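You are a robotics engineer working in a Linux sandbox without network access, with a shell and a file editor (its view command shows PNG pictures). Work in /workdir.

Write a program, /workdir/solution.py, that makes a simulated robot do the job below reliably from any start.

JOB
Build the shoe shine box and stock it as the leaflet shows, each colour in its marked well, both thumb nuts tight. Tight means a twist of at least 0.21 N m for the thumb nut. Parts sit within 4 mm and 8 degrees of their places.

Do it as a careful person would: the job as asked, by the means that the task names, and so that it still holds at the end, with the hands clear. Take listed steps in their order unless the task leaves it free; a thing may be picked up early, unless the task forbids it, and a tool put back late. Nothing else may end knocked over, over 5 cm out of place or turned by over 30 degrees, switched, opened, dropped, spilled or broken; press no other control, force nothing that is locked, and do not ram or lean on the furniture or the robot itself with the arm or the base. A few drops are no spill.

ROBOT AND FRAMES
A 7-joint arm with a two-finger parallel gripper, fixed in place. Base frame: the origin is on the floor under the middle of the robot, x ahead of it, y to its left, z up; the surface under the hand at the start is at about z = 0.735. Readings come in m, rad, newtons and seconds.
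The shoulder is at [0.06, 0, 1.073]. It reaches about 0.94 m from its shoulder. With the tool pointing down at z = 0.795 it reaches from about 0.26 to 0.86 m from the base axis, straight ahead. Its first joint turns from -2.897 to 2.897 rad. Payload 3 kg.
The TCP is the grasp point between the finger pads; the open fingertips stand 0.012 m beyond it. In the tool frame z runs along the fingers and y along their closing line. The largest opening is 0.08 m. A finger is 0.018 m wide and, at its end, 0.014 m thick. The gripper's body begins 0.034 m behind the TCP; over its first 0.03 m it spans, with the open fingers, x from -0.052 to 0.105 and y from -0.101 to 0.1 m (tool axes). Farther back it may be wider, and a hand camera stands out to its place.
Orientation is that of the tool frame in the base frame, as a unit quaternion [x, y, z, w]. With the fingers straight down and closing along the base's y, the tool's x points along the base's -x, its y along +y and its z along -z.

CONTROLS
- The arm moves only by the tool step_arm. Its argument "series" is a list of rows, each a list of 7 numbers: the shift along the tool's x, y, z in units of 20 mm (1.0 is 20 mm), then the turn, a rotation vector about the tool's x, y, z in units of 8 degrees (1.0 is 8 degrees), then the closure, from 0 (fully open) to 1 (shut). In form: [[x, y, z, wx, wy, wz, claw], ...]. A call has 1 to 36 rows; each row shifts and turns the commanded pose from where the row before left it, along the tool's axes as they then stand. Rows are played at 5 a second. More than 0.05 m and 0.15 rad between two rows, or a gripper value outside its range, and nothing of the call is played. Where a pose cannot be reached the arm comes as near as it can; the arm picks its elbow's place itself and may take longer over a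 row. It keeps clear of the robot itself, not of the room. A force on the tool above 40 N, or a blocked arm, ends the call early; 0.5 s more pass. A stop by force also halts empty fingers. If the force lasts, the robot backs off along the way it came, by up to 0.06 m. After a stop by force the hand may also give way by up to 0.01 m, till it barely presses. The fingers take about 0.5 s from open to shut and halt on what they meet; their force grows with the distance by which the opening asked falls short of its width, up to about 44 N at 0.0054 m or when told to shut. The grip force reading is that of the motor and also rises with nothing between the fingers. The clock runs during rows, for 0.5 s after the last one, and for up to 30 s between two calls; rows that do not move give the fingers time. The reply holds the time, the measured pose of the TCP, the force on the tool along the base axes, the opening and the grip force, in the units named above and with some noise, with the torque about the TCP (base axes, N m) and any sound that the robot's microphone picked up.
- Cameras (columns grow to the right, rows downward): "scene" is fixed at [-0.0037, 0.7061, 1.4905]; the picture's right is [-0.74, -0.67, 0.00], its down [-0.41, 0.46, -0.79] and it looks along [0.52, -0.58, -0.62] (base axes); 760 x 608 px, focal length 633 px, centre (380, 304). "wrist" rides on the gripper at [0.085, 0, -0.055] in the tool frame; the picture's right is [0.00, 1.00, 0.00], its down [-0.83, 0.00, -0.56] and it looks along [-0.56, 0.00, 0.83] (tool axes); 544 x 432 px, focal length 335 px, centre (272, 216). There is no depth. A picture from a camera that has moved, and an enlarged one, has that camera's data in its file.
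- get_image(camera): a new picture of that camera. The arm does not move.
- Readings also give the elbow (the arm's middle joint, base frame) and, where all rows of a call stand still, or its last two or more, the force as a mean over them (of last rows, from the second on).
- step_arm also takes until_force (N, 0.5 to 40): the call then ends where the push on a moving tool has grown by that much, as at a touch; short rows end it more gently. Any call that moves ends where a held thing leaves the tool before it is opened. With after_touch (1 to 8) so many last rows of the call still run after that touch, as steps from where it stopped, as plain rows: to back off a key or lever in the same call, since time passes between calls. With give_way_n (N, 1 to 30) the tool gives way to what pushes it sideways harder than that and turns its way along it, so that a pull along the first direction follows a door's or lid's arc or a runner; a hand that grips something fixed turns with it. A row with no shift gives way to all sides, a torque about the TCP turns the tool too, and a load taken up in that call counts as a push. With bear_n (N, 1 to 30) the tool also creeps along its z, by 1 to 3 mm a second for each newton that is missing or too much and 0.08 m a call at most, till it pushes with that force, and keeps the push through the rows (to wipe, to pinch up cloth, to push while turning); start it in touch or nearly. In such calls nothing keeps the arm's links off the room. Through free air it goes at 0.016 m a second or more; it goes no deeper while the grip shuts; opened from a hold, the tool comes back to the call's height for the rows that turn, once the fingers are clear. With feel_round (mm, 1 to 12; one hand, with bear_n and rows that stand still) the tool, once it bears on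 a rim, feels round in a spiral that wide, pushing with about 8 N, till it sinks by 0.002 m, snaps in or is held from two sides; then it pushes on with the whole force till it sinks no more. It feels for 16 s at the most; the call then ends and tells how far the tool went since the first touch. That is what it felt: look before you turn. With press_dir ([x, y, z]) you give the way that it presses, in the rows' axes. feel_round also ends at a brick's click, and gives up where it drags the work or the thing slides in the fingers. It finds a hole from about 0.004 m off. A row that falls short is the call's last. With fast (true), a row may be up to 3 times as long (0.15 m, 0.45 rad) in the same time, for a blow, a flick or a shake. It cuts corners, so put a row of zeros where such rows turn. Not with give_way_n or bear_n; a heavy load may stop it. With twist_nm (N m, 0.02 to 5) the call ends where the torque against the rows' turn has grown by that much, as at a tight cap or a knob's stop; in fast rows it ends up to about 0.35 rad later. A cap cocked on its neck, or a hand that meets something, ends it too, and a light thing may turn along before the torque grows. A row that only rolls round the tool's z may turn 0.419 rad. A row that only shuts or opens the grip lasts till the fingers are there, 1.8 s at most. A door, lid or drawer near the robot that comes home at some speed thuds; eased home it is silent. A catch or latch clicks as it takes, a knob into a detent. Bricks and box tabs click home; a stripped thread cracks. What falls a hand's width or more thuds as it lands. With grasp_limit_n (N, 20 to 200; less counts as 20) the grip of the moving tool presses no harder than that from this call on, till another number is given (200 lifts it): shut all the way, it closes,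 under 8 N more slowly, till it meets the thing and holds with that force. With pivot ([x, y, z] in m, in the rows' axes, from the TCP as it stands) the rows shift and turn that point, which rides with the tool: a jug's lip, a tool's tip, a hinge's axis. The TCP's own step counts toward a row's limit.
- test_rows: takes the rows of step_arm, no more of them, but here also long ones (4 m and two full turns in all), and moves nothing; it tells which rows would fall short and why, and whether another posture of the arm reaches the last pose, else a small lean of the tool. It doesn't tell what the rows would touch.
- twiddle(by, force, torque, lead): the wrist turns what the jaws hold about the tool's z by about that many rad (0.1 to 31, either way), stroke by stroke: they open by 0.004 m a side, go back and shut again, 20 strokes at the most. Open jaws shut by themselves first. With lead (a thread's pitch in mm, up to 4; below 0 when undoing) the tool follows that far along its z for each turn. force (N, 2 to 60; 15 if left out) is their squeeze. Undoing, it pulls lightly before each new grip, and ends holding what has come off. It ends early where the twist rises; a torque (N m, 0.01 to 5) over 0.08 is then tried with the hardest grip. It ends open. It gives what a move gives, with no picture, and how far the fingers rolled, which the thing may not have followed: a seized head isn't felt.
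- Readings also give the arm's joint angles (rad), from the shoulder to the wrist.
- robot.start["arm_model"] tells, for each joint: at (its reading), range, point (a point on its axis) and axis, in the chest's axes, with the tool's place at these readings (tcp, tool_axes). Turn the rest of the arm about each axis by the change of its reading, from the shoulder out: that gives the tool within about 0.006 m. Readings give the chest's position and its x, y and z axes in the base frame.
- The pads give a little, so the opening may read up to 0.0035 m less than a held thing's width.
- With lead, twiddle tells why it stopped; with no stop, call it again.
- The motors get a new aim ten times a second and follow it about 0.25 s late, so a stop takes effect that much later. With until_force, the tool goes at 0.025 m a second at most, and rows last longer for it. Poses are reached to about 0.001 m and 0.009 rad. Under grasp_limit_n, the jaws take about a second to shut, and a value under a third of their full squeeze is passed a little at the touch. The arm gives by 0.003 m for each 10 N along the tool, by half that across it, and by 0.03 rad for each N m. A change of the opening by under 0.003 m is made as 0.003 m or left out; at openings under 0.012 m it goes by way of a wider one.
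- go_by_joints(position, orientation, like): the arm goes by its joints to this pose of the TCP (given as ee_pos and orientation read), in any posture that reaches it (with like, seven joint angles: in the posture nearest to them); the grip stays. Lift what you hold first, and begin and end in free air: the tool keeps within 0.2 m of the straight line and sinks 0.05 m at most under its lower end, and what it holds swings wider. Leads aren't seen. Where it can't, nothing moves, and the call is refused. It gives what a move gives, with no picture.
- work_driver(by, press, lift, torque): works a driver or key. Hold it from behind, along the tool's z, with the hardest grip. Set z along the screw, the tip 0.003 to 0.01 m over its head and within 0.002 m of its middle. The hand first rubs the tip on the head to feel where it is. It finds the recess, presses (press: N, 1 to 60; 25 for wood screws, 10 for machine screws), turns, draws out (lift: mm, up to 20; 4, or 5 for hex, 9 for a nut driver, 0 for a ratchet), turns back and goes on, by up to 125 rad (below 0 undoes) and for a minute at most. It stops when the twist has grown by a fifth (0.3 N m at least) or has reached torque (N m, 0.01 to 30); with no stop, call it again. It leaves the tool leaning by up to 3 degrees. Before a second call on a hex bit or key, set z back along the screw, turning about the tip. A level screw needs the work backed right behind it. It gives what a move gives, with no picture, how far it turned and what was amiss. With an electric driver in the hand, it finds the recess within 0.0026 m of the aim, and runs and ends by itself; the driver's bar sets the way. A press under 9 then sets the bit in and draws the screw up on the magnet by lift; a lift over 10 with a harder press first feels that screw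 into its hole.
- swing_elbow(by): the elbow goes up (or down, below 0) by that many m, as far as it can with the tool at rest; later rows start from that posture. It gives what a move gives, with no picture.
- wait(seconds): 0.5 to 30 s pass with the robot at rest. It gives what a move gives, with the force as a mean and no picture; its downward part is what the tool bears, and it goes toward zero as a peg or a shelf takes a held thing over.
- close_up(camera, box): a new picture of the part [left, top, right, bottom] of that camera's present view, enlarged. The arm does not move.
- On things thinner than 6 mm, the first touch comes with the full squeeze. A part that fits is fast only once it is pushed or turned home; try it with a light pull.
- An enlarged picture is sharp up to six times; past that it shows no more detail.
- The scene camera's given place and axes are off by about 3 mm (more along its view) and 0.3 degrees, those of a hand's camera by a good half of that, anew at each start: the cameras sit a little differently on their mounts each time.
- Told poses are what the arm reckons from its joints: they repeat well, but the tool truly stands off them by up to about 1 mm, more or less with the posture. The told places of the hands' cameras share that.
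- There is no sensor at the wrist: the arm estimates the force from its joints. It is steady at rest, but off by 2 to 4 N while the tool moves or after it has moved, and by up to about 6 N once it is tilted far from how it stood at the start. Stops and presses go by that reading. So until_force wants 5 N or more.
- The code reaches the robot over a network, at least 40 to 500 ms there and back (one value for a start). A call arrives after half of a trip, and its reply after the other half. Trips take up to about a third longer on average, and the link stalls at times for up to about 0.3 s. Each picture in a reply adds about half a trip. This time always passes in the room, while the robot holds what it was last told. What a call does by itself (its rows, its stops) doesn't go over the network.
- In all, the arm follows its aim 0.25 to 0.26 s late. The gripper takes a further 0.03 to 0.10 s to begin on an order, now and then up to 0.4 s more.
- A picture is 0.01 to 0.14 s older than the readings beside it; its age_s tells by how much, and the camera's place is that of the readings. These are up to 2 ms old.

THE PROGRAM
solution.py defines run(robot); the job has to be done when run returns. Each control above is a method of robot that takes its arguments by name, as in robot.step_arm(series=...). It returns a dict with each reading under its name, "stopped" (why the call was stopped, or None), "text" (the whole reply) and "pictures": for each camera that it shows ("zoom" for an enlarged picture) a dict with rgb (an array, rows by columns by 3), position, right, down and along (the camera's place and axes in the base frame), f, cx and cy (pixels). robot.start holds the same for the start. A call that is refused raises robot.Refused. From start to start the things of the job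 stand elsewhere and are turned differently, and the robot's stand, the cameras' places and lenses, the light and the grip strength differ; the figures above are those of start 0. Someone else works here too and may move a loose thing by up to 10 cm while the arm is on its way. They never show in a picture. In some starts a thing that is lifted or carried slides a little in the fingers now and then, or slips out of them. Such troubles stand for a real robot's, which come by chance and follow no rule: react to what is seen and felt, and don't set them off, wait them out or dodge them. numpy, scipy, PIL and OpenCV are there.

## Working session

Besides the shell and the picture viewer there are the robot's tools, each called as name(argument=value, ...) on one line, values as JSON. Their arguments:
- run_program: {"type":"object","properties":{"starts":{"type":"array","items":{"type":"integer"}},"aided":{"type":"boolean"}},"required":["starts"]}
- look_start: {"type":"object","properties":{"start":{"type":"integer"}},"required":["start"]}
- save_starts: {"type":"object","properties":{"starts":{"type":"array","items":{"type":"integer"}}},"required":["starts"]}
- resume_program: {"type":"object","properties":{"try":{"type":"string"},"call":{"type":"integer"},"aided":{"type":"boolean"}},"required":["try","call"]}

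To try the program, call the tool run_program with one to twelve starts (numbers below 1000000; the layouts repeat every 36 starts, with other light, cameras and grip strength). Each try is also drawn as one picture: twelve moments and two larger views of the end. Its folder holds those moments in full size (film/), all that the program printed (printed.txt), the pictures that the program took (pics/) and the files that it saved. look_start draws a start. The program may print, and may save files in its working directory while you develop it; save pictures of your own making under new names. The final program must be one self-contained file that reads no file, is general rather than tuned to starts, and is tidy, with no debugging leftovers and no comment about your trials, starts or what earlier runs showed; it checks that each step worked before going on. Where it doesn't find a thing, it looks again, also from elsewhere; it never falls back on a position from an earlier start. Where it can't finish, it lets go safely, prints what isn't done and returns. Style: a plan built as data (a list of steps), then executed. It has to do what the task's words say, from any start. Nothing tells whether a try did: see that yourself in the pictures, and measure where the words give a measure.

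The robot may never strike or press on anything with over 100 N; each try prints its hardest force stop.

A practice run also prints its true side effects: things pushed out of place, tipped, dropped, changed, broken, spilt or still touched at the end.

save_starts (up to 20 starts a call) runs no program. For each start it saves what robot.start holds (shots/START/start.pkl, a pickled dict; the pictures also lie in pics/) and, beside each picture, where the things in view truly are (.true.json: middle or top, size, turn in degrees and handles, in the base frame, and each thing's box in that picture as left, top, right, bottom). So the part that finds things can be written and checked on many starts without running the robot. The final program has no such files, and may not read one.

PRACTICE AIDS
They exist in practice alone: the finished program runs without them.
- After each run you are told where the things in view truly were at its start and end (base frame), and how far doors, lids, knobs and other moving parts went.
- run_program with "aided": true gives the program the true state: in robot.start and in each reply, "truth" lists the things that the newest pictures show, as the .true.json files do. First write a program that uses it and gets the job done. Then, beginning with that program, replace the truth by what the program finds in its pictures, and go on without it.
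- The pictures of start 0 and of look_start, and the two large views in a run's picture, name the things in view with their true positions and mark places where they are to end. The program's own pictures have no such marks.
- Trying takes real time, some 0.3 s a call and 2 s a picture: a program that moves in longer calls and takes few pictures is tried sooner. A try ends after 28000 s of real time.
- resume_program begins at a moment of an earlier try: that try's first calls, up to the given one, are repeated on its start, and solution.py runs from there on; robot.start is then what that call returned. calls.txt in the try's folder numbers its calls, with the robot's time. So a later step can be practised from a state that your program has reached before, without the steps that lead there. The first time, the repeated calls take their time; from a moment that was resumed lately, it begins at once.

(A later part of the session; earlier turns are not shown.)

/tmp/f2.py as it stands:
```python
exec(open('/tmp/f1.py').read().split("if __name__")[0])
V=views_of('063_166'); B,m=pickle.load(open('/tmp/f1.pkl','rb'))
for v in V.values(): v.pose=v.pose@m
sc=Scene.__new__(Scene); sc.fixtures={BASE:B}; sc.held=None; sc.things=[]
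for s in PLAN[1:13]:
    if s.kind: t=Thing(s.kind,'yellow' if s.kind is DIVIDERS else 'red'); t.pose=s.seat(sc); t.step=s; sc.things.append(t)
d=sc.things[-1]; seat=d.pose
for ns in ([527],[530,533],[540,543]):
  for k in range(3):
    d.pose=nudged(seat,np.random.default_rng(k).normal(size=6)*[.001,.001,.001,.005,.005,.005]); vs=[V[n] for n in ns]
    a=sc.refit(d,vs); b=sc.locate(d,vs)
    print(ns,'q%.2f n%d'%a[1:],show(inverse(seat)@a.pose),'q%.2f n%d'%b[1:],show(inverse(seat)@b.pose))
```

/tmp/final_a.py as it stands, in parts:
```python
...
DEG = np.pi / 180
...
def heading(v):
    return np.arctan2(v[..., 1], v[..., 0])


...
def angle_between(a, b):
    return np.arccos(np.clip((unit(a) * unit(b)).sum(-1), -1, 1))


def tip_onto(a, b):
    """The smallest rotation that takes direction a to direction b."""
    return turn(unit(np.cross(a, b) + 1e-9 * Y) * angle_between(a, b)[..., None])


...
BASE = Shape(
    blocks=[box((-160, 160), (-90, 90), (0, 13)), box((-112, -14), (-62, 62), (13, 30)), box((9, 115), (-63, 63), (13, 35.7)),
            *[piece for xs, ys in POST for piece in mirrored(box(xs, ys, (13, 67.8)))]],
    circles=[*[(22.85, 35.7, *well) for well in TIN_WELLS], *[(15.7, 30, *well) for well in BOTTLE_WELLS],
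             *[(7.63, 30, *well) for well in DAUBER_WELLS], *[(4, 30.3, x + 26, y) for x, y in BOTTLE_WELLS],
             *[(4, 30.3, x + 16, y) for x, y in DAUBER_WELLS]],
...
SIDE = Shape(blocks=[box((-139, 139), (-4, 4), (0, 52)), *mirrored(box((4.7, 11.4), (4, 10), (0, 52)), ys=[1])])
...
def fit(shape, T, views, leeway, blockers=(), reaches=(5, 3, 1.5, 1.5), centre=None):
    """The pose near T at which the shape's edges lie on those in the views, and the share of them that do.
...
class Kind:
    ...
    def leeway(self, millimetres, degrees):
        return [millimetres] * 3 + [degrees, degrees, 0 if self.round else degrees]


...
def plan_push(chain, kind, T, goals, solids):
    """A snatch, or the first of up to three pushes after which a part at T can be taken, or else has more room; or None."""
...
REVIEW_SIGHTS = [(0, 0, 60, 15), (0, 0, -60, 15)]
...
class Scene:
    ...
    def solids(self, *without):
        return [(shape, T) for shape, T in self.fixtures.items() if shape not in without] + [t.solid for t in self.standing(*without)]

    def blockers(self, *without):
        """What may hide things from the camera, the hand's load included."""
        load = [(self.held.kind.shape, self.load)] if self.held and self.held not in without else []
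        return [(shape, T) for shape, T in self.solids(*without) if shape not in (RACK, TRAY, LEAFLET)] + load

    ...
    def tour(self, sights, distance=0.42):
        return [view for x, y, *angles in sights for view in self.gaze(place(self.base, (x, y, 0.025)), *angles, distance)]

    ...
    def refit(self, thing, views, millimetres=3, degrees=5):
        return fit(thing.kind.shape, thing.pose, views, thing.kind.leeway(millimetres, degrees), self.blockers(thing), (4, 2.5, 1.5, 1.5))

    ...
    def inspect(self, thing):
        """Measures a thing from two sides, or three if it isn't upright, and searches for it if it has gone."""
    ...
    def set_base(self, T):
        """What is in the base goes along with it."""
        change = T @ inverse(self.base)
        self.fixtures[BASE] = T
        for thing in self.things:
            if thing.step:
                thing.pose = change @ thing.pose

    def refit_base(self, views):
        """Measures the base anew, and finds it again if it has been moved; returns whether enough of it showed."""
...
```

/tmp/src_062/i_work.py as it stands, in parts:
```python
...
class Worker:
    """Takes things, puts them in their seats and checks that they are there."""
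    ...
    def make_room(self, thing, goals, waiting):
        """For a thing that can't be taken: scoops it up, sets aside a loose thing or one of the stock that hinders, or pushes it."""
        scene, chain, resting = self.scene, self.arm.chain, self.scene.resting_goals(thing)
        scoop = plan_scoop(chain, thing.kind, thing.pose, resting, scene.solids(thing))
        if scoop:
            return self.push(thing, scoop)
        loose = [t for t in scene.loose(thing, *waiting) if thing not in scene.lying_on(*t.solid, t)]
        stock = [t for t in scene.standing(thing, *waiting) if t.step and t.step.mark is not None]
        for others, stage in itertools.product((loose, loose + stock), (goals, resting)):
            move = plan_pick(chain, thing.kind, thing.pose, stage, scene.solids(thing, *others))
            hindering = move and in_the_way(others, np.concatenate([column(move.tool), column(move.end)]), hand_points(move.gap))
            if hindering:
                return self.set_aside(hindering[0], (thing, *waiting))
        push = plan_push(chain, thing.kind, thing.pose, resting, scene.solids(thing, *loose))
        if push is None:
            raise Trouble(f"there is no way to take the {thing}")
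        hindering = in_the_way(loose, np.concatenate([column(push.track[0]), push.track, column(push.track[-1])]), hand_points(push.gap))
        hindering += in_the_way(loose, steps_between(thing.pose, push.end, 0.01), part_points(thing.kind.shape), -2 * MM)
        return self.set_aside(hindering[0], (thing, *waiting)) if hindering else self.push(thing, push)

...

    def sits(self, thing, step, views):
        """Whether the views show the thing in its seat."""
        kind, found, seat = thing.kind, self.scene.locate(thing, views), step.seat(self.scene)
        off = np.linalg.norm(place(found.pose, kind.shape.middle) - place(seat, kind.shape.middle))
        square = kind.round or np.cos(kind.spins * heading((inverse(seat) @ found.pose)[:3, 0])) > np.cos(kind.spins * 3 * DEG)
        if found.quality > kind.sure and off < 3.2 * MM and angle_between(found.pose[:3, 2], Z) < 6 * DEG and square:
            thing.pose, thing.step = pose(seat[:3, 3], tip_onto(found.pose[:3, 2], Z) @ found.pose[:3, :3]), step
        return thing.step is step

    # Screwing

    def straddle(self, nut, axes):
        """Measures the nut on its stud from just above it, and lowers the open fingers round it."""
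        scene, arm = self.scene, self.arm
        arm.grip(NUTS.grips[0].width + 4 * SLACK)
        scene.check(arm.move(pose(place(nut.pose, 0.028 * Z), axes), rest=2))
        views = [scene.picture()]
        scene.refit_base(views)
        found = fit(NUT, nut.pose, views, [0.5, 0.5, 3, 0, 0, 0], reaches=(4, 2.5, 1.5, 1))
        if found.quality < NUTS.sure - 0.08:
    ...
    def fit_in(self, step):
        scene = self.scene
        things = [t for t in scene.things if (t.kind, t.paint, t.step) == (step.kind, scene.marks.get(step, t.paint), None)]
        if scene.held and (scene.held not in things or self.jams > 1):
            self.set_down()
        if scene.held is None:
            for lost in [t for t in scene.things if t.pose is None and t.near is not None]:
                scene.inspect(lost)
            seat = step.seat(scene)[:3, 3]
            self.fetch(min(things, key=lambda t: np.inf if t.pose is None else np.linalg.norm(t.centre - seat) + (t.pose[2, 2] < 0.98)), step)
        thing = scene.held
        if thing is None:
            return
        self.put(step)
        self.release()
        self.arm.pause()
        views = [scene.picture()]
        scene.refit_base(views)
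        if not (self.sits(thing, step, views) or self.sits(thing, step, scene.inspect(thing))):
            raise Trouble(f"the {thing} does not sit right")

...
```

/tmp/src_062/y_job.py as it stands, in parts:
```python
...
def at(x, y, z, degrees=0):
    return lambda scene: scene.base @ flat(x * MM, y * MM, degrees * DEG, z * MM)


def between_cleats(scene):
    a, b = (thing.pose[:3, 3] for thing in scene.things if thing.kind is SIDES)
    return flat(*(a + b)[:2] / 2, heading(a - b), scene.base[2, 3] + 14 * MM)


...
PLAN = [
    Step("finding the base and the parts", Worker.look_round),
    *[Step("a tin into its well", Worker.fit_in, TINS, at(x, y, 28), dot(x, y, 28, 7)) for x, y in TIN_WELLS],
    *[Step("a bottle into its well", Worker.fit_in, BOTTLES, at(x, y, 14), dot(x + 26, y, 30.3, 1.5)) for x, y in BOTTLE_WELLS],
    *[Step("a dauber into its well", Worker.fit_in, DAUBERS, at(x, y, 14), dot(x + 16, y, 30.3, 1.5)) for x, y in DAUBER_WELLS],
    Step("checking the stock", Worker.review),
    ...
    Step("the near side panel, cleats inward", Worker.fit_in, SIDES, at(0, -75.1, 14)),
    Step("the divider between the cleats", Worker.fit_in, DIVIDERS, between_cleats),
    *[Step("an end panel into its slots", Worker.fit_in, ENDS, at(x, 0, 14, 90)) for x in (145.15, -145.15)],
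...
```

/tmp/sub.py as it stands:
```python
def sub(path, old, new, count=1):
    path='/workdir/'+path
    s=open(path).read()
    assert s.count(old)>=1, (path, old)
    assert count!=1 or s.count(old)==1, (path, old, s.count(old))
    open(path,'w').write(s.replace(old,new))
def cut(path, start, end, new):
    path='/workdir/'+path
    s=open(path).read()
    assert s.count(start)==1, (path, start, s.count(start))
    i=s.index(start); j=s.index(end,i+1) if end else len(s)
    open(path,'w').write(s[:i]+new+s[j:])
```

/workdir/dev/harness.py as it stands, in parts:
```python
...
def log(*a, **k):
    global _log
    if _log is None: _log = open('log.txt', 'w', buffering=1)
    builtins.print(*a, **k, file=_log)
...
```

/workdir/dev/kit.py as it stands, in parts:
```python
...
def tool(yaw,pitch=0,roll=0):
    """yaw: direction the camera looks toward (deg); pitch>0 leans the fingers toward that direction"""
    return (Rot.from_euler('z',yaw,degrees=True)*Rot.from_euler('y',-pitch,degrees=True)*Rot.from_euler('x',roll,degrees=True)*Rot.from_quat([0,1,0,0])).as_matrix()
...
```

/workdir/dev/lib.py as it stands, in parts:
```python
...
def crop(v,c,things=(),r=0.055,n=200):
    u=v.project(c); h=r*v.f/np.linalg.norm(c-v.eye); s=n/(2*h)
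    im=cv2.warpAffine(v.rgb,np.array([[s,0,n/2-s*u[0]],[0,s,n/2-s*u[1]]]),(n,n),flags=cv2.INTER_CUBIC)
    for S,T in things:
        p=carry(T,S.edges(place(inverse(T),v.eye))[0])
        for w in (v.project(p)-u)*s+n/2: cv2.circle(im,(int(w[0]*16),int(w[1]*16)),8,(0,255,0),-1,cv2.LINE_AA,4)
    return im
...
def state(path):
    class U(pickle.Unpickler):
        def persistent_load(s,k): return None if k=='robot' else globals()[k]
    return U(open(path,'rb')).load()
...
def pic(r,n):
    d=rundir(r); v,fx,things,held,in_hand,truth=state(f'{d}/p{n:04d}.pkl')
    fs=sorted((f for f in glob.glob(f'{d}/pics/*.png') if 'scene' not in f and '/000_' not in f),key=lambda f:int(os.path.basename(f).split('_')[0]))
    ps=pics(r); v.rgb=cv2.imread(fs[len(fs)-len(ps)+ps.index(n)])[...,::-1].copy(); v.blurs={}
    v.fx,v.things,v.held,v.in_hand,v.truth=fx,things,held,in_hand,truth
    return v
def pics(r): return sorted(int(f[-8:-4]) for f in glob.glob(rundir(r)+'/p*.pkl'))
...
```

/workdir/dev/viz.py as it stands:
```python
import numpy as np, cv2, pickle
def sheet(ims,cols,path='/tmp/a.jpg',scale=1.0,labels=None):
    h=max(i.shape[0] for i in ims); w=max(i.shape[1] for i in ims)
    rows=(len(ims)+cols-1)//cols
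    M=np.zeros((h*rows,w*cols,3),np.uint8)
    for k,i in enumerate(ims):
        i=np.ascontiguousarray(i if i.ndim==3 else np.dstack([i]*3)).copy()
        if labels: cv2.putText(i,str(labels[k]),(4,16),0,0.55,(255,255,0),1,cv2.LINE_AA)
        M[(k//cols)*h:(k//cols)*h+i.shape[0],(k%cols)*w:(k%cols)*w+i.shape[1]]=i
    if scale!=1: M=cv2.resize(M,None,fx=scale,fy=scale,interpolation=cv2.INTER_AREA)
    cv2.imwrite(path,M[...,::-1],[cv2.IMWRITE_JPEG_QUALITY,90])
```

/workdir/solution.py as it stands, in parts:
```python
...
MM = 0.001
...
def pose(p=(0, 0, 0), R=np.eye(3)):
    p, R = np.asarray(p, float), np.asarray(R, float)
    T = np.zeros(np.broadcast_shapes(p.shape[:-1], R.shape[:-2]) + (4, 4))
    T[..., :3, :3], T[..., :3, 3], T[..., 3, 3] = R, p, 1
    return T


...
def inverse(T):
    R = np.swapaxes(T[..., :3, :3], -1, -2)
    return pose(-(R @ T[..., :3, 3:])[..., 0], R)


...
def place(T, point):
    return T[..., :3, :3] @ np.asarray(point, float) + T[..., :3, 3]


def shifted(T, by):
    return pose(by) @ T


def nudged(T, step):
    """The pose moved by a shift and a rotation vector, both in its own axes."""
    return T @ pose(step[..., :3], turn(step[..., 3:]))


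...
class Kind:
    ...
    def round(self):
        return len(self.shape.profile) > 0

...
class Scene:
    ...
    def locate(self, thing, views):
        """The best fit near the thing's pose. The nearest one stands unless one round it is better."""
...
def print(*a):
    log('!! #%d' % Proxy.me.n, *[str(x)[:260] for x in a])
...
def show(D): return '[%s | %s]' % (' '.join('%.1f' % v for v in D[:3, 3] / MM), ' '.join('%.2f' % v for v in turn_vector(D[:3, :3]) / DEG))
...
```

```bash
cd /workdir; sed -n '/STEP 11/,$p' runs/064_start166/log.txt | cut -c1-170 | head -70
```

```text
STEP 11  the near side panel, cleats inward call 372 cpu 75
   #378 refit red side panel q0.76 n435 [-0.1 0.5 0.4 | 0.85 -0.05 -0.00] tilt 0
   #378 locate red side panel q0.76 n435 [-0.1 0.5 0.4 | 0.85 -0.05 -0.00] tilt 0
   #378 refit red side panel q0.76 n435 [-0.0 -0.2 -0.0 | 0.00 -0.00 0.00] tilt 0
   #378 advance red side panel at [-272.5 -19.9 8.2 | -0.26 -0.08 86.96] cpu 77
!  #378 take red side panel cost 2.6 gap 22 hold [24.0 0.0 46.0 | 0.00 -0.00 0.00] tool z [-0. -0. -1.]
   #382 refit red side panel q0.82 n158 [1.3 -0.5 -3.2 | -0.52 -0.45 -0.07] tilt 1
   #382 refit red side panel q0.76 n544 [-0.0 0.2 -0.1 | 0.32 -0.00 -0.00] tilt 0
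   #384 refit red side panel q0.81 n109 [1.3 -0.0 -1.9 | -0.54 -0.25 -0.04] tilt 0
   #384 refit red side panel q0.75 n650 [0.0 -0.0 -0.3 | -0.19 0.01 0.02] tilt 0
   #386 shut gap 7.5 force [-1.34 -0.83  1.41]
   #388 lifted gap 7.5
   #388 gap 7.5
   #389 load q0.72 n58 [1.8 0.8 -2.1 | -0.01 -1.02 -0.17]
   #393 load q0.80 n58 [-0.0 -0.0 -0.0 | 0.00 -0.00 -0.02]
   #394 load q0.81 n58 [-0.0 -0.0 -0.0 | 0.00 0.00 -0.01]
   #394 base True q0.82 [0.9 1.0 0.0 | 0.01 -0.03 0.04]
   #396 load q0.74 n58 [-0.0 0.0 0.0 | 0.00 0.00 -0.02]
   #396 base True q0.83 [0.4 0.0 0.5 | -0.15 0.06 0.04]
   #400 settled [0.0 -0.2 0.5 | -0.11 -0.15 -0.02]
   #401 stirred [-0.6 -75.1 61.7 | 0.17 0.09 -0.07] force [ 0.4 -1.3  0.4]
   #402 step_arm: stopped in row 10: the force on the tool changed by as much as was asked; the commanded pose now lies on the r [0.2, -0.5, -0.3] [-0.06, -0.12, -0.19]
   #403 stirred [0.3 -75.3 38.7 | -0.12 0.06 -0.01] force [-1.2 -0.8 -0.1]
   #404 step_arm: stopped in row 5: the force on the tool changed by as much as was asked; the commanded pose now lies on the ro [-0.6, 0.3, 0.9] [-0.13, -0.06, -0.15]
   #405 stirred [0.3 -74.7 35.4 | 0.05 -0.10 0.07] force [-1.1  1.3  5.1]
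   #406 step_arm: stopped in row 3: the force on the tool changed by as much as was asked; the commanded pose now lies on the ro [0.1, -0.6, 1.3] [-0.03, 0.04, -0.05]
   #407 stirred [0.1 -75.2 35.5 | -0.06 -0.07 0.14] force [-1.   0.9  4.2]
!! #407 the near side panel, cleats inward: the red side panel stops 21 mm over its seat
STEP 11  the near side panel, cleats inward call 407 cpu 79
   #410 load q0.74 n55 [-8.5 0.2 4.0 | -0.02 12.56 0.19]
   #414 load q0.71 n54 [0.0 -0.0 -0.0 | 0.00 -0.00 -0.07]
   #415 load q0.73 n54 [0.0 -0.0 0.0 | 0.00 -0.00 -0.05]
   #415 base True q0.81 [-0.8 0.2 -0.7 | -0.00 -0.06 -0.07]
   #417 load q0.71 n54 [-0.0 -0.0 0.0 | 0.00 0.00 -0.01]
   #417 base True q0.79 [0.4 0.4 0.2 | -0.06 -0.03 -0.03]
   #425 settled [-0.4 0.1 0.3 | -0.10 0.13 0.07]
   #426 stirred [-0.1 -75.1 60.9 | -0.08 -0.14 -0.11] force [ 0.  -0.9 -1.3]
   #428 release at [0.9 -75.1 17.4 | 0.08 0.04 0.01] force [ 1.6 -1.   1.3]
   #433 base True q0.81 [-0.6 -0.5 0.3 | -0.04 0.01 0.04]
   #433 refit red side panel q0.81 n104 [1.0 -1.1 -5.4 | -0.56 -1.94 -0.07] tilt 2
   #433 locate red side panel q0.81 n104 [1.0 -1.1 -5.4 | -0.56 -1.94 -0.07] tilt 2
STEP 12  the divider between the cleats call 433 cpu 81
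   #439 refit yellow divider q0.80 n218 [-0.4 0.3 -0.1 | 0.66 0.03 -0.12] tilt 0
   #439 locate yellow divider q0.80 n218 [-0.4 0.3 -0.1 | 0.66 0.03 -0.12] tilt 0
   #439 refit yellow divider q0.79 n218 [-0.1 -0.3 -0.1 | 0.00 -0.00 0.00] tilt 0
   #439 advance yellow divider at [-315.8 -18.6 7.7 | -0.03 -0.23 86.87] cpu 82
!  #439 take yellow divider cost 5.3 gap 22 hold [21.0 0.0 49.0 | 0.00 -0.00 0.00] tool z [-0. -0. -1.]
   #443 refit yellow divider q0.87 n57 [0.7 0.2 -1.5 | -0.21 0.18 0.01] tilt 0
   #443 refit yellow divider q0.78 n274 [0.1 0.3 -0.3 | 0.08 -0.10 0.05] tilt 0
   #445 refit yellow divider q0.84 n57 [1.1 -0.1 -1.4 | -0.14 -0.38 -0.00] tilt 0
   #445 refit yellow divider q0.79 n331 [-0.0 -0.0 -0.1 | -0.02 0.05 0.01] tilt 0
   #447 shut gap 7.4 force [-0.38  0.3   0.82]
   #449 lifted gap 7.4
   #449 gap 7.4
   #450 load q0.75 n31 [0.0 0.7 -0.0 | 0.00 -0.00 0.00]
   #454 load q0.84 n31 [0.0 0.0 -0.0 | -0.00 -0.00 -0.01]
   #455 load q0.84 n31 [0.0 -0.0 -0.0 | -0.00 -0.00 -0.01]
   #455 base True q0.80 [-0.7 -0.2 0.0 | 0.10 -0.13 0.00]
   #457 load q0.86 n31 [0.0 -0.0 -0.0 | -0.00 -0.00 -0.01]
   #457 base True q0.78 [0.2 0.2 0.2 | 0.05 -0.05 -0.00]
   #459 settled [0.1 0.3 -0.3 | 0.09 -0.14 -0.02]
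   #460 stirred [-0.6 -0.3 58.7 | -0.04 -0.04 90.19] force [-0.6  0.9 -0.5]
   #462 release at [-0.9 0.5 25.4 | 0.01 -0.19 90.20] force [-0.2 -1.4  1.7]
   #467 base True q0.80 [-0.1 -0.2 -0.2 | 0.00 -0.09 -0.05]
   #467 refit yellow divider q0.87 n81 [2.7 -0.9 -4.1 | -0.46 -3.42 -0.33] tilt 4
   #467 locate yellow divider q0.89 n81 [5.7 1.1 -8.0 | 1.67 -4.29 -0.23] tilt 5
   #473 refit yellow divider q0.57 n155 [-2.5 -2.9 -0.5 | -6.80 0.03 -0.15] tilt 7
   #473 locate yellow divider q0.90 n135 [-0.2 -0.5 -11.0 | -0.28 0.13 -0.10] tilt 0
   #473 refit yellow divider q0.89 n135 [-0.0 0.3 0.1 | -0.00 0.00 0.00] tilt 0
   #473 refit yellow divider q0.90 n135 [0.0 -0.3 -0.1 | -0.41 -0.02 -0.00] tilt 0
```

```bash
cd /workdir; export OMP_NUM_THREADS=1 OPENBLAS_NUM_THREADS=1; cat > /tmp/f3.py <<'E'
exec(open('/tmp/f2.py').read().split("for ns in")[0])
for k in range(8):
    d.pose=nudged(shifted(seat,0.011*Z),np.random.default_rng(k).normal(size=6)*[.001,.001,.002,.005,.02,.005])
    out=[]
    for ns in ([530,533],[530,533],[540,543],[540,543]):
        vs=[V[n] for n in ns]; b=sc.locate(d,vs); d.pose=b.pose
        out.append('q%.2f n%d '%b[1:]+show(inverse(seat)@b.pose))
    print(out[0],out[-1])
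# the believed base, from where the camera was aimed
for n in (482,485,530,533,540,543,546,549):
    v=V[n]; print(n, (place(inverse(B),v.pose[:3,3]+v.pose[:3,2]*(0.36 if n<546 else 0.3))/MM).round(1))
E
python /tmp/f3.py; diff <(sed -n '1,/^def run/p' runs/063_start166/solution.py) <(cat src/*.py | sed -n '1,/^def run/p') | head
```

```text
q0.84 n131 [-0.1 2.5 0.1 | 2.81 0.01 0.11] q0.90 n128 [0.1 -0.1 -0.2 | -0.37 -0.08 0.08]
q0.84 n131 [-0.1 2.5 0.1 | 2.80 0.01 0.11] q0.90 n128 [0.1 -0.1 -0.2 | -0.37 -0.08 0.08]
q0.84 n131 [-0.1 2.5 0.1 | 2.80 0.01 0.11] q0.91 n128 [0.1 -0.1 -0.2 | -0.38 -0.08 0.08]
q0.90 n133 [-0.0 -0.4 0.1 | -0.44 -0.01 0.09] q0.90 n129 [0.1 -0.1 -0.2 | -0.36 -0.08 0.08]
q0.84 n131 [-0.1 2.5 0.1 | 2.81 0.01 0.11] q0.90 n129 [0.1 -0.1 -0.2 | -0.36 -0.08 0.08]
q0.90 n133 [-0.0 -0.4 0.1 | -0.44 -0.01 0.09] q0.90 n129 [0.1 -0.1 -0.2 | -0.37 -0.08 0.08]
q0.90 n133 [-0.0 -0.4 0.1 | -0.43 -0.01 0.09] q0.90 n128 [0.1 -0.1 -0.2 | -0.38 -0.08 0.08]
q0.84 n131 [-0.1 2.5 0.1 | 2.81 0.01 0.11] q0.90 n129 [0.1 -0.0 -0.2 | -0.24 -0.08 0.08]
482 [  1.2 -70.6  42.5]
485 [  0.8 -71.3  42.6]
530 [-0.4 -0.2 51.4]
533 [ 0.2 -0.5 51.5]
540 [-2.8 -0.4 40.7]
543 [-4.3 -0.2 40.8]
546 [36.9 35.6 38.1]
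549 [36.9 36.3 38.6]
```

```bash
cd /workdir; export OMP_NUM_THREADS=1 OPENBLAS_NUM_THREADS=1; cat > /tmp/f3.py <<'E'
exec(open('/tmp/f2.py').read().split("for ns in")[0])
print(show(inverse(B)@seat))
def insp(vs):
    f=sc.locate(d,vs); d.pose=f.pose; s='q%.2f n%d '%f[1:]+show(inverse(seat)@f.pose)
    if angle_between(d.pose[:3,2],Z)<3*DEG:
        d.pose=pose(d.pose[:3,3],tip_onto(d.pose[:3,2],Z)@d.pose[:3,:3]); f=sc.refit(d,vs,1,0); d.pose=f.pose; s+=' -> q%.2f '%f.quality+show(inverse(seat)@f.pose)
    f=sc.locate(d,vs); s+=' sits q%.2f '%f.quality+show(inverse(seat)@f.pose)
    return s
for k in range(6):
    d.pose=nudged(shifted(seat,0.011*Z),np.random.default_rng(k).normal(size=6)*[.001,.001,.002,.005,.02,.005])
    for ns in ([530,533],[540,543]): print(k,insp([V[n] for n in ns]))
for y in (-3.5,3.5):
  for ns in ([530,533],[540,543]):
    d.pose=seat@pose([0,y*MM,0]); print(y,insp([V[n] for n in ns]))
E
python /tmp/f3.py
```

```text
[-0.0 0.0 14.0 | -0.02 0.00 90.00]
0 q0.84 n131 [-0.1 2.5 0.1 | 2.81 0.01 0.11] -> q0.89 [-0.1 -0.1 0.1 | -0.00 0.00 0.11] sits q0.90 [-0.0 -0.4 0.1 | -0.44 -0.01 0.09]
0 q0.90 n128 [0.1 -0.1 -0.2 | -0.38 -0.08 0.08] -> q0.89 [0.0 0.2 -0.2 | -0.00 0.00 0.08] sits q0.90 [0.1 -0.1 -0.2 | -0.38 -0.08 0.08]
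1 q0.84 n131 [-0.1 2.5 0.1 | 2.80 0.01 0.11] -> q0.89 [-0.1 -0.1 0.1 | -0.00 0.00 0.11] sits q0.90 [-0.0 -0.4 0.1 | -0.44 -0.01 0.09]
1 q0.90 n129 [0.1 -0.1 -0.2 | -0.36 -0.09 0.08] -> q0.89 [0.0 0.2 -0.2 | -0.00 0.00 0.08] sits q0.91 [0.1 -0.1 -0.2 | -0.38 -0.08 0.08]
2 q0.84 n131 [-0.1 2.5 0.1 | 2.80 0.01 0.11] -> q0.89 [-0.1 -0.1 0.1 | -0.00 0.00 0.11] sits q0.90 [-0.0 -0.4 0.1 | -0.44 -0.01 0.09]
2 q0.90 n128 [0.1 -0.1 -0.2 | -0.38 -0.08 0.08] -> q0.89 [0.0 0.2 -0.2 | -0.00 0.00 0.08] sits q0.91 [0.1 -0.1 -0.2 | -0.38 -0.08 0.08]
3 q0.90 n133 [-0.0 -0.4 0.1 | -0.44 -0.01 0.09] -> q0.89 [-0.1 -0.1 0.1 | -0.00 0.00 0.09] sits q0.90 [-0.0 -0.4 0.1 | -0.44 -0.01 0.09]
3 q0.90 n129 [0.1 -0.1 -0.2 | -0.36 -0.08 0.08] -> q0.89 [0.0 0.2 -0.2 | -0.00 0.00 0.08] sits q0.90 [0.1 -0.1 -0.2 | -0.38 -0.08 0.08]
4 q0.84 n131 [-0.1 2.5 0.1 | 2.81 0.01 0.11] -> q0.89 [-0.1 -0.1 0.1 | -0.00 0.00 0.11] sits q0.90 [-0.0 -0.4 0.1 | -0.44 -0.01 0.09]
4 q0.90 n129 [0.1 -0.1 -0.2 | -0.36 -0.08 0.08] -> q0.89 [0.0 0.2 -0.2 | -0.00 0.00 0.08] sits q0.91 [0.1 -0.1 -0.2 | -0.38 -0.08 0.08]
5 q0.90 n133 [-0.0 -0.4 0.1 | -0.44 -0.01 0.09] -> q0.89 [-0.1 -0.1 0.1 | -0.00 0.00 0.09] sits q0.90 [-0.1 -0.4 0.1 | -0.44 -0.01 0.09]
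5 q0.90 n128 [0.1 -0.1 -0.2 | -0.38 -0.08 0.08] -> q0.89 [0.0 0.2 -0.2 | -0.00 0.00 0.08] sits q0.91 [0.1 -0.1 -0.2 | -0.38 -0.08 0.08]
-3.5 q0.90 n133 [-0.0 -0.4 0.1 | -0.45 -0.01 0.09] -> q0.89 [-0.1 -0.1 0.1 | -0.00 0.00 0.09] sits q0.90 [-0.0 -0.4 0.1 | -0.44 -0.01 0.09]
-3.5 q0.90 n129 [0.1 -0.1 -0.2 | -0.39 -0.09 0.08] -> q0.89 [0.0 0.2 -0.2 | -0.00 0.00 0.08] sits q0.91 [0.1 -0.1 -0.2 | -0.38 -0.08 0.08]
3.5 q0.90 n133 [-0.0 -0.4 0.1 | -0.44 -0.01 0.09] -> q0.89 [-0.1 -0.1 0.1 | -0.00 0.00 0.09] sits q0.90 [-0.0 -0.4 0.1 | -0.44 -0.01 0.09]
3.5 q0.90 n129 [0.1 -0.1 -0.2 | -0.34 -0.08 0.08] -> q0.89 [0.0 0.2 -0.2 | -0.00 0.00 0.08] sits q0.90 [0.1 -0.1 -0.2 | -0.38 -0.08 0.08]
```

```bash
cd /workdir; grep -h "stops .* mm over" runs/0{42,43,50,55,62}_*/log.txt runs/063*/printed.txt | sed 's/!! #[0-9]* //; s/stops.*//' | sort | uniq -c; grep -l "near side.*stops" runs/0{42,43,50,55,62}_*/log.txt; ls -d runs/0{42,43,50,55,62}_* | wc -l; for f in $(grep -l "near side.*stops" runs/0{42,43,50,55}_*/log.txt); do echo $f; awk '/STEP 11/{c++} c==1' $f | grep -v refit | grep -E "take|load|base|settled|stirred|stops" | cut -c1-130 | head -12; done
```

```text
      4 a dauber into its well: the black dauber 
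      3 a dauber into its well: the brown dauber 
      1 an end panel into its slots: the green end panel 
      5 the far side panel, cleats inward: the red side panel 
     11 the near side panel, cleats inward: the red side panel 
runs/042_start123/log.txt
runs/050_start118/log.txt
runs/055_start153/log.txt
58
runs/042_start123/log.txt
!  #547 take red side panel cost 3.0 gap 22 hold [76.4 0.0 39.8 | 0.00 20.00 0.00] tool z [-0.48 -0.01 -0.88]
   #558 load q0.73 n49 [0.0 -0.0 -0.0 | -0.00 -0.00 0.07]
   #562 load q0.74 n49 [0.0 -0.1 -0.0 | 0.00 -0.00 0.07]
   #564 stirred [-258.9 -12.7 15.4 | -0.25 -0.53 92.81] force [-2.  -0.8 -0.6]
!  #575 take red side panel cost 2.8 gap 22 hold [24.0 0.0 46.0 | 0.00 -0.00 0.00] tool z [-0. -0. -1.]
   #586 load q0.64 n61 [0.0 -0.0 -0.0 | -0.00 -0.01 -0.04]
   #590 load q0.74 n61 [2.1 0.1 -1.5 | 0.01 -0.68 0.11]
   #591 load q0.74 n61 [-0.0 0.0 -0.0 | -0.00 -0.00 -0.00]
   #591 base True q0.80 [0.3 -0.1 0.8 | -0.01 -0.09 0.19]
   #593 load q0.71 n62 [-0.0 -0.0 -0.0 | -0.00 -0.00 0.00]
   #593 base True q0.80 [0.0 0.5 0.2 | -0.06 -0.16 -0.06]
   #598 settled [0.2 -0.1 -0.6 | 0.05 -0.23 0.00]
runs/050_start118/log.txt
!  #392 take red side panel cost 2.6 gap 22 hold [24.0 0.0 46.0 | 0.00 -0.00 0.00] tool z [-0. -0. -1.]
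   #403 load q0.77 n65 [1.2 -0.1 -17.5 | 0.01 -0.37 -0.01]
   #407 load q0.82 n66 [-0.0 -0.0 -0.0 | -0.00 -0.00 0.05]
   #408 load q0.81 n66 [0.0 0.0 -0.0 | -0.00 -0.00 0.02]
   #408 base True q0.84 [0.5 0.6 0.7 | 0.02 0.00 0.04]
   #410 load q0.74 n66 [-0.0 0.0 -0.0 | 0.00 -0.00 -0.04]
   #410 base True q0.80 [0.1 -0.2 0.4 | -0.02 0.06 0.08]
   #421 settled [-0.2 -0.2 -0.1 | -0.31 -0.13 -0.04]
   #422 stirred [0.1 -75.3 60.4 | -0.03 -0.06 -0.31] force [-1.2  0.   1.5]
   #424 stirred [-0.0 -75.6 50.4 | 0.02 -0.08 -0.39] force [0.  0.7 1.2]
   #426 stirred [-1.0 -75.3 42.7 | 0.21 0.02 -0.05] force [-3.3  0.6  4.7]
   #428 stirred [-0.1 -74.5 41.9 | 0.26 -0.04 -0.06] force [-2.2  2.1  6. ]
runs/055_start153/log.txt
!  #388 take red side panel cost 3.5 gap 22 hold [46.0 0.0 46.0 | 0.00 -0.00 0.00] tool z [-0. -0. -1.]
   #399 load q0.62 n61 [0.0 -0.3 -0.0 | -0.00 -0.00 -0.03]
   #403 load q0.73 n62 [2.0 0.0 -1.9 | 0.00 -1.86 0.04]
   #404 load q0.75 n62 [0.0 -0.0 -0.0 | -0.00 -0.00 -0.01]
   #404 base True q0.74 [0.6 -0.0 0.7 | 0.03 -0.04 0.08]
   #406 load q0.63 n62 [0.0 -0.0 0.0 | -0.00 0.00 -0.02]
   #406 base True q0.71 [-0.2 0.1 0.2 | -0.01 -0.03 0.04]
   #410 settled [-0.0 0.2 -0.5 | 0.17 0.05 0.03]
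   #411 stirred [-0.4 -75.7 60.9 | -0.16 0.04 0.02] force [ 0.6  0.8 -0.5]
   #413 stirred [-0.8 -74.9 32.0 | 0.09 0.10 -0.09] force [-0.2 -0.5  5. ]
   #415 stirred [-0.8 -75.4 32.1 | -0.14 0.11 -0.08] force [-2.7  0.4  6.9]
   #417 stirred [-1.3 -75.6 31.8 | -0.14 0.07 0.03] force [-1.4  0.9  5.3]
```

```bash
cd /workdir; cat > /tmp/g1.py <<'E'
import sys; sys.path.insert(0,'/workdir/dev')
from lib import *
import re
rows=[]
for d in sorted(glob.glob('/workdir/runs/0[45][0235]_start*')):
    if d.split('/')[-1][:3] not in ('042','043','050','055'): continue
    L=open(d+'/log.txt').read().split('\n'); step=None
    for i,l in enumerate(L):
        if l.startswith('STEP'): step=int(l.split()[1])
        m=re.match(r'\s+#(\d+) settled',l)
        if m and step in (10,11):
            n=max(p for p in [int(f[-8:-4]) for f in glob.glob(d+'/p*.pkl')] if p<=int(m[1]))
            v,fx,things,held,in_hand,truth=state(f'{d}/p{n:04d}.pkl')
            T=v.tool@in_hand; c=place(T,26*MM*Z)
            ts=[t for t in truth or [] if t['name']=='red side panel' and np.linalg.norm(t['centre']-place(T,SIDE.middle))<0.02]
            b=[t for t in truth or [] if t['name']=='shine box base']
            nxt='\n'.join(L[i:i+14]).split('STEP')[0]
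            ns=nxt.split('release')[0].count('stirred'); fail='mm over' in nxt
            if ts and b:
                e=place(inverse(T),ts[0]['centre'])-SIDE.middle; eb=T[:3,:3].T@(b[0]['centre']-fx[BASE][:3,3])
                rows.append((step,ns,fail)); print(d[-12:],n,step,'load err',(e/MM).round(1),'tilt',ts[0].get('tilt'),'base err',(eb[:2]/MM).round(1),'stirs',ns,'FAIL'*fail) if ns>1 or abs(e[0])>1.4*MM else None
print(Counter(rows))
E
python /tmp/g1.py
```

```text
042_start120 456 11 load err [-1.9  0.3  1.8] tilt 0 base err [0.1 0.5] stirs 1 
042_start123 593 11 load err [-0.3  0.8  1.7] tilt 1 base err [0.5 1.1] stirs 4 FAIL
043_start108 400 10 load err [1.1 0.3 2.1] tilt 3 base err [ 0.  -0.2] stirs 4 FAIL
043_start108 422 10 load err [2.1 0.4 2.3] tilt 2 base err [ 0.3 -0.1] stirs 4 FAIL
043_start108 472 10 load err [0.6 0.4 0.7] tilt 2 base err [-0.2 -0.2] stirs 3 
043_start111 448 11 load err [1.5 1.  0.5] tilt 0 base err [0.6 0.2] stirs 1 
043_start136 412 10 load err [ 1.7 -0.3 -0.2] tilt 1 base err [-0.1 -0.4] stirs 1 
050_start118 410 11 load err [-0.4 -0.4  0.9] tilt 1 base err [-0.2  0.1] stirs 4 FAIL
050_start118 439 11 load err [-0.9  0.3  2.3] tilt 0 base err [-0.   0.2] stirs 4 FAIL
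050_start130 417 11 load err [-2.  -0.7  2. ] tilt 1 base err [-0.7 -0.6] stirs 1 
050_start140 444 11 load err [ 1.7  0.2 -1.5] tilt 1 base err [1.6 0.8] stirs 1 
055_start144 365 10 load err [1.8 0.4 1.7] tilt 3 base err [ 0.4 -0.9] stirs 4 FAIL
055_start145 447 10 load err [-0.4  0.6 -3.2] tilt 2 base err [0.  0.2] stirs 4 FAIL
055_start145 468 10 load err [-2.2  0.3  1.9] tilt 1 base err [0.5 0.9] stirs 1 
055_start150 731 10 load err [1.5 0.7 0.4] tilt 180 base err [ 0.  -0.2] stirs 1 
055_start153 406 11 load err [-1.2 -0.3  2.1] tilt 2 base err [0.1 0.2] stirs 4 FAIL
055_start153 428 11 load err [-1.3  0.2  1.2] tilt 1 base err [-0.3 -0.6] stirs 4 FAIL
Counter({(10, 1, False): 45, (11, 1, False): 45, (11, 4, True): 5, (10, 4, True): 4, (10, 3, False): 1})
```

```bash
cd /workdir; export OMP_NUM_THREADS=1 OPENBLAS_NUM_THREADS=1; cat > /tmp/f4.py <<'E'
exec(open('/tmp/f3.py').read().split("for k in range(6)")[0])
B0=B
for k in range(24):
    rng=np.random.default_rng(k); sc.set_base(nudged(B0,rng.normal(size=6)*[.001,.001,.001,.002,.002,.001]))
    for v in V.values(): v.gap=0.015
    d.pose=nudged(shifted(seat,0.011*Z),rng.normal(size=6)*[.002,.001,.003,.005,.03,.005])
    print(k,insp([V[530],V[533]]))
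E
python /tmp/f4.py | cut -c1-160
```

```text
[-0.0 0.0 14.0 | -0.02 0.00 90.00]
0 q0.95 n115 [-0.1 -0.1 0.0 | -0.01 -0.17 -179.90] -> q0.95 [-0.1 -0.0 0.1 | -0.00 0.00 -179.90] sits q0.95 [-0.1 -0.4 0.1 | -0.01 -0.60 -179.90]
1 q0.83 n127 [-0.2 5.8 0.4 | 6.49 -0.08 0.11] sits q0.82 [-0.2 5.8 0.4 | 6.49 -0.08 0.12]
2 q0.83 n135 [-0.1 2.5 0.1 | 2.81 0.01 0.09] -> q0.89 [-0.1 -0.1 0.1 | -0.00 0.00 0.09] sits q0.90 [-0.1 -0.4 0.1 | -0.44 -0.02 0.08]
3 q0.93 n118 [-0.1 -0.5 0.1 | -0.48 -0.02 0.10] -> q0.92 [-0.1 -0.0 0.1 | -0.00 0.00 0.10] sits q0.93 [-0.1 -0.4 0.1 | -0.43 -0.02 0.10]
4 q0.95 n117 [-0.0 -0.5 0.1 | -0.54 0.01 0.10] -> q0.95 [-0.0 -0.0 0.0 | 0.00 0.00 0.10] sits q0.95 [-0.0 -0.5 0.1 | -0.52 0.01 0.10]
5 q0.89 n135 [0.2 -0.4 0.1 | -0.41 -0.08 0.09] -> q0.88 [0.1 -0.1 0.1 | -0.00 0.00 0.09] sits q0.89 [0.2 -0.4 0.1 | -0.40 -0.08 0.09]
6 q0.85 n165 [-0.1 2.4 0.1 | 2.74 -0.01 0.09] -> q0.89 [-0.1 -0.1 0.1 | -0.00 0.00 0.09] sits q0.90 [-0.1 -0.4 0.1 | -0.45 -0.02 0.08]
7 q0.83 n128 [-0.2 2.8 0.1 | 3.14 -0.05 0.10] sits q0.83 [-0.2 2.8 0.1 | 3.14 -0.05 0.10]
8 q0.78 n168 [-0.0 5.9 0.5 | 6.58 0.01 0.11] sits q0.78 [-0.0 5.9 0.5 | 6.58 0.01 0.11]
9 q0.84 n137 [-0.1 2.5 0.1 | 2.78 0.01 0.10] -> q0.89 [-0.1 -0.1 0.1 | -0.00 0.00 0.10] sits q0.89 [-0.1 -0.4 0.1 | -0.41 -0.01 0.09]
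10 q0.89 n145 [0.0 -0.4 0.0 | -0.39 -0.01 0.09] -> q0.89 [0.0 -0.1 0.1 | -0.00 0.00 0.09] sits q0.89 [0.0 -0.4 0.0 | -0.40 -0.01 0.09]
11 q0.95 n111 [-0.2 -0.2 0.1 | -0.13 -0.06 0.11] -> q0.95 [-0.2 -0.0 0.1 | -0.00 0.00 0.11] sits q0.95 [-0.2 -0.4 0.1 | -0.43 -0.06 0.11]
12 q0.95 n110 [-0.2 -0.5 0.1 | -0.50 -0.04 0.10] -> q0.95 [-0.2 -0.0 0.1 | -0.00 0.00 0.10] sits q0.95 [-0.2 -0.4 0.1 | -0.37 -0.04 0.10]
13 q0.94 n117 [-0.1 -0.3 0.1 | -0.30 -0.02 0.10] -> q0.94 [-0.1 -0.0 0.1 | -0.00 0.00 0.10] sits q0.94 [-0.1 -0.7 0.1 | -0.69 -0.02 0.10]
14 q0.86 n164 [-0.1 2.5 0.1 | 2.75 0.01 0.10] -> q0.89 [-0.1 -0.1 0.2 | -0.00 0.00 0.10] sits q0.89 [-0.1 -0.4 0.1 | -0.40 -0.02 0.08]
15 q0.91 n129 [0.1 5.7 0.4 | 6.36 -0.03 0.10] sits q0.91 [0.1 5.7 0.4 | 6.36 -0.03 0.10]
16 q0.95 n110 [-0.2 -0.6 0.1 | -0.58 -0.05 0.09] -> q0.95 [-0.2 -0.0 0.1 | -0.00 0.00 0.09] sits q0.95 [-0.2 -0.5 0.1 | -0.49 -0.05 0.09]
17 q0.86 n156 [-0.2 2.4 0.1 | 2.73 -0.04 0.09] -> q0.89 [-0.2 -0.1 0.2 | 0.00 0.00 0.09] sits q0.90 [-0.2 -0.4 0.1 | -0.44 -0.06 0.08]
18 q0.91 n116 [-0.1 2.4 0.1 | 2.72 -0.01 0.10] -> q0.94 [0.1 -0.0 0.1 | 0.00 0.00 0.10] sits q0.94 [0.2 -0.7 0.1 | -0.72 -0.07 0.09]
19 q0.93 n114 [-0.2 -0.5 0.1 | -0.55 -0.04 0.09] -> q0.93 [-0.2 -0.1 0.1 | -0.00 0.00 0.09] sits q0.93 [-0.2 -0.6 0.1 | -0.57 -0.04 0.09]
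20 q0.95 n111 [-0.2 -0.6 0.1 | -0.60 -0.06 0.09] -> q0.95 [-0.2 -0.0 0.1 | -0.00 0.00 0.09] sits q0.95 [-0.2 -0.5 0.1 | -0.46 -0.06 0.09]
21 q0.90 n138 [-0.1 -0.4 0.1 | -0.44 -0.02 0.08] -> q0.89 [-0.1 -0.1 0.1 | -0.00 0.00 0.08] sits q0.90 [-0.1 -0.4 0.1 | -0.44 -0.02 0.08]
22 q0.82 n142 [-0.0 3.2 0.1 | 3.55 -0.01 0.09] sits q0.78 [-0.0 6.0 0.5 | 6.63 0.00 0.10]
23 q0.84 n126 [-0.2 2.0 0.1 | 2.25 -0.06 0.10] -> q0.89 [-0.2 -0.1 0.1 | 0.00 0.00 0.10] sits q0.90 [-0.2 -0.4 0.1 | -0.44 -0.08 0.09]
```

```bash
cd /workdir; export OMP_NUM_THREADS=1 OPENBLAS_NUM_THREADS=1; python - <<'E'
import sys; sys.path.insert(0,'/tmp')
from sub import *
cut('src/i_work.py','    def sits(self','    # Screwing','''    def sits(self, thing, step, views):
        """Whether the views show the thing in its seat. If they are several, the seat stands unless a pose near it fits better."""
        scene, kind, seat = self.scene, thing.kind, step.seat(self.scene)

        def within(T, distance, tilt):
            off = np.linalg.norm(place(T, kind.shape.middle) - place(seat, kind.shape.middle))
            square = kind.round or np.cos(kind.spins * heading((inverse(seat) @ T)[:3, 0])) > np.cos(kind.spins * 3 * DEG)
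            return off < distance and angle_between(T[:3, 2], Z) < tilt and square

        found = scene.locate(thing, views)
        seated = pose(seat[:3, 3], tip_onto(found.pose[:3, 2], Z) @ found.pose[:3, :3])
        if len(views) > 1 and within(found.pose, 8 * MM, 15 * DEG):
            again = fit(kind.shape, seated, views, kind.leeway(1, 0.5), scene.blockers(thing), (2, 1.5))
            found = again if again.weight > found.weight - 0.03 else found
        if found.quality > kind.sure and within(found.pose, 3.2 * MM, 6 * DEG):
            thing.pose, thing.step = seated, step
        return thing.step is step

''')
sub('src/i_work.py','''        push = plan_push(chain, thing.kind, thing.pose, resting, scene.solids(thing, *loose))
''','''        push = None if thing.step else plan_push(chain, thing.kind, thing.pose, resting, scene.solids(thing, *loose))
''')
sub('src/i_work.py','''                scene.inspect(lost)
''','''                scene.inspect(lost)
            if self.troubled:
                scene.refit_base(scene.tour(REVIEW_SIGHTS, 0.3))
''')
cut('src/y_job.py','def between_cleats','def dot','')
sub('src/y_job.py','DIVIDERS, between_cleats','DIVIDERS, at(0, 0, 14, 90)')
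E
cat > /tmp/f5.py <<'E'
exec(open('/tmp/f3.py').read().split("for k in range(6)")[0])
B0=B; w=Worker.__new__(Worker); w.scene=sc; r=[]
for k in range(24):
    rng=np.random.default_rng(k); sc.set_base(nudged(B0,rng.normal(size=6)*[.001,.001,.001,.002,.002,.001]))
    for v in V.values(): v.gap=0.015
    d.pose=nudged(shifted(seat,0.011*Z),rng.normal(size=6)*[.002,.001,.003,.005,.03,.005]); d.step=None
    if k in (1,7,8,15,22): insp([V[530],V[533]]); r.append(w.sits(d,PLAN[12],[V[530],V[533]]))
print(r)
E
python /tmp/f5.py; sed -n '/STEP 3/,$p' runs/062_start160/log.txt | grep -v "refit \|load\|base True" | cut -c1-170 | head -70
```

```text
[0.0 0.0 14.0 | -0.00 0.00 90.00]
[True, True, True, True, True]
```

```bash
cd /workdir; grep -v "refit \|load\|base True" runs/062_start160/log.txt | cut -c1-170 | sed -n '8,75p'
```

```text
   #59 locate cream tin q0.79 n461 [-0.5 0.1 21.6 | 178.24 -0.00 1.28] tilt 20
   #59 advance cream tin at [163.7 218.7 6.9 | 3.65 -29.20 -166.59] cpu 35
!  #59 take cream tin cost 4.2 gap 58 hold [-2.7 0.0 21.5 | 0.00 -20.00 0.00] tool z [-0.06  0.05 -1.  ]
   #67 shut gap 42.2 force [1.21 1.43 1.11]
   T #68 held cream polish tin in tool [ 1.5 -0.4 11.3], believed [ 1.2  0.  11.3] tilt 20
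   #69 lifted gap 42.2
   #69 gap 42.2
   T #72 cream polish tin moved [0.688, 0.412, 0.942] -> [0.601, 0.368, 0.757] tilt 20 -> 95 yaw 158.0 -> 158.0 (tcp [0.55 0.38 0.96])
!! #73 FORCED DROP of cream tin at [149. 179. 224.]
!! #74 lost cream tin near [0.51 0.36 0.94]
!! #74 a tin into its well: the cream tin has left the fingers
STEP 1 cream a tin into its well call 75 cpu 40
   #87 identify ['cream tin [0.73 0.46 0.75] t91']
   #96 locate cream tin q0.26 n332 [1.6 -1.2 -1.3 | -3.46 -2.70 -0.01] tilt 94
!! #96 lost cream tin near [0.51 0.36 0.94]
   #96 identify ['cream tin [0.55 0.63 0.74] t126']
   #105 locate cream tin q0.38 n299 [3.4 -11.8 -7.7 | -1.27 -0.23 -0.18] tilt 125
!! #105 lost cream tin near [0.51 0.36 0.94]
   #114 identify ['cream tin [0.56 0.6  0.76] t115']
   #123 locate cream tin q0.37 n332 [-6.7 -5.3 8.1 | -178.37 0.43 -11.96] tilt 65
!! #123 lost cream tin near [0.51 0.36 0.94]
   #123 identify ['cream tin [0.61 0.36 0.76] t68']
   #132 locate cream tin q0.31 n355 [-0.4 1.3 -0.7 | -2.73 1.62 -0.00] tilt 71
!! #132 lost cream tin near [0.51 0.36 0.94]
   #141 identify ['cream tin None']
   #150 identify ['cream tin None']
   #159 identify ['cream tin [0.75 0.23 0.79] t92']
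   #168 locate cream tin q0.25 n246 [10.6 -3.5 12.5 | -1.21 -2.16 0.17] tilt 91
!! #168 lost cream tin near [0.51 0.36 0.94]
   #168 identify ['cream tin [0.28 0.25 0.74] t177']
   #174 locate cream tin q0.25 n203 [3.2 11.8 -5.1 | 30.07 -5.50 0.43] tilt 151
!! #174 lost cream tin near [0.51 0.36 0.94]
   #183 identify ['cream tin None']
   #192 identify ['cream tin [0.78 0.23 0.76] t107']
   #201 locate cream tin q0.17 n123 [2.0 -1.9 -0.0 | 2.11 2.86 0.02] tilt 105
!! #201 lost cream tin near [0.51 0.36 0.94]
   #201 identify ['cream tin [0.48 0.3  0.8 ] t29']
   #210 locate cream tin q0.08 n431 [1.8 1.4 1.5 | 2.12 -2.72 0.01] tilt 31
!! #210 lost cream tin near [0.51 0.36 0.94]
   #220 identify ['cream tin None']
   #229 identify ['cream tin None']
!! #229 a tin into its well: the cream tin is nowhere to be seen
STEP 1 cream a tin into its well call 230 cpu 76
   #242 identify ['cream tin [0.61 0.56 0.74] t126']
   #251 locate cream tin q0.30 n280 [0.7 8.4 -8.1 | -0.65 -0.14 -0.00] tilt 125
!! #251 lost cream tin near [0.51 0.36 0.94]
   #251 identify ['cream tin [0.46 0.71 0.75] t126']
   #260 locate cream tin q0.40 n274 [3.4 -12.9 -7.6 | -2.30 0.37 0.00] tilt 124
!! #260 lost cream tin near [0.51 0.36 0.94]
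   #269 identify ['cream tin [0.63 0.52 0.76] t63']
   #278 locate cream tin q0.41 n299 [-10.4 -17.2 -2.2 | 12.44 -2.03 0.09] tilt 75
!! #278 lost cream tin near [0.51 0.36 0.94]
   #278 identify ['cream tin [0.54 0.63 0.76] t115']
   #287 locate cream tin q0.27 n303 [-1.9 7.0 -1.1 | 18.03 -2.63 -0.35] tilt 133
!! #287 lost cream tin near [0.51 0.36 0.94]
   #296 identify ['cream tin [0.38 0.17 0.74] t87']
   #302 locate cream tin q0.42 n185 [8.2 14.2 -3.9 | 5.55 0.63 0.00] tilt 82
!! #302 lost cream tin near [0.51 0.36 0.94]
   #302 identify ['cream tin None']
   #311 identify ['cream tin None']
   #320 identify ['cream tin None']
   #329 identify ['cream tin None']
   #338 identify ['cream tin [0.78 0.23 0.76] t110']
   #347 locate cream tin q0.19 n135 [0.9 0.4 -0.1 | -13.45 -11.33 -0.87] tilt 96
!! #347 lost cream tin near [0.51 0.36 0.94]
   #347 identify ['cream tin [0.48 0.25 0.82] t39']
   #356 locate cream tin q0.08 n464 [-1.1 -0.6 0.7 | -2.36 3.52 -0.01] tilt 37
!! #356 lost cream tin near [0.51 0.36 0.94]
```

```bash
cd /workdir; export OMP_NUM_THREADS=1 OPENBLAS_NUM_THREADS=1; cat > /tmp/f6.py <<'E'
import sys; sys.path.insert(0,'/workdir/dev')
from lib import *
ps=[p for p in pics('062_160') if 75<p<=132]; print(ps)
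c=np.array([0.601,0.368,0.757]); ims=[]
for p in ps:
    v=pic('062_160',p)
    if p in (81,84,87,108,111,114,126,129,132): ims.append(crop(v,c,r=0.07,n=330))
sheet(ims,3)
E
python /tmp/f6.py
```

```text
[81, 84, 87, 90, 93, 96, 99, 102, 105, 108, 111, 114, 117, 120, 123, 126, 129, 132]
```

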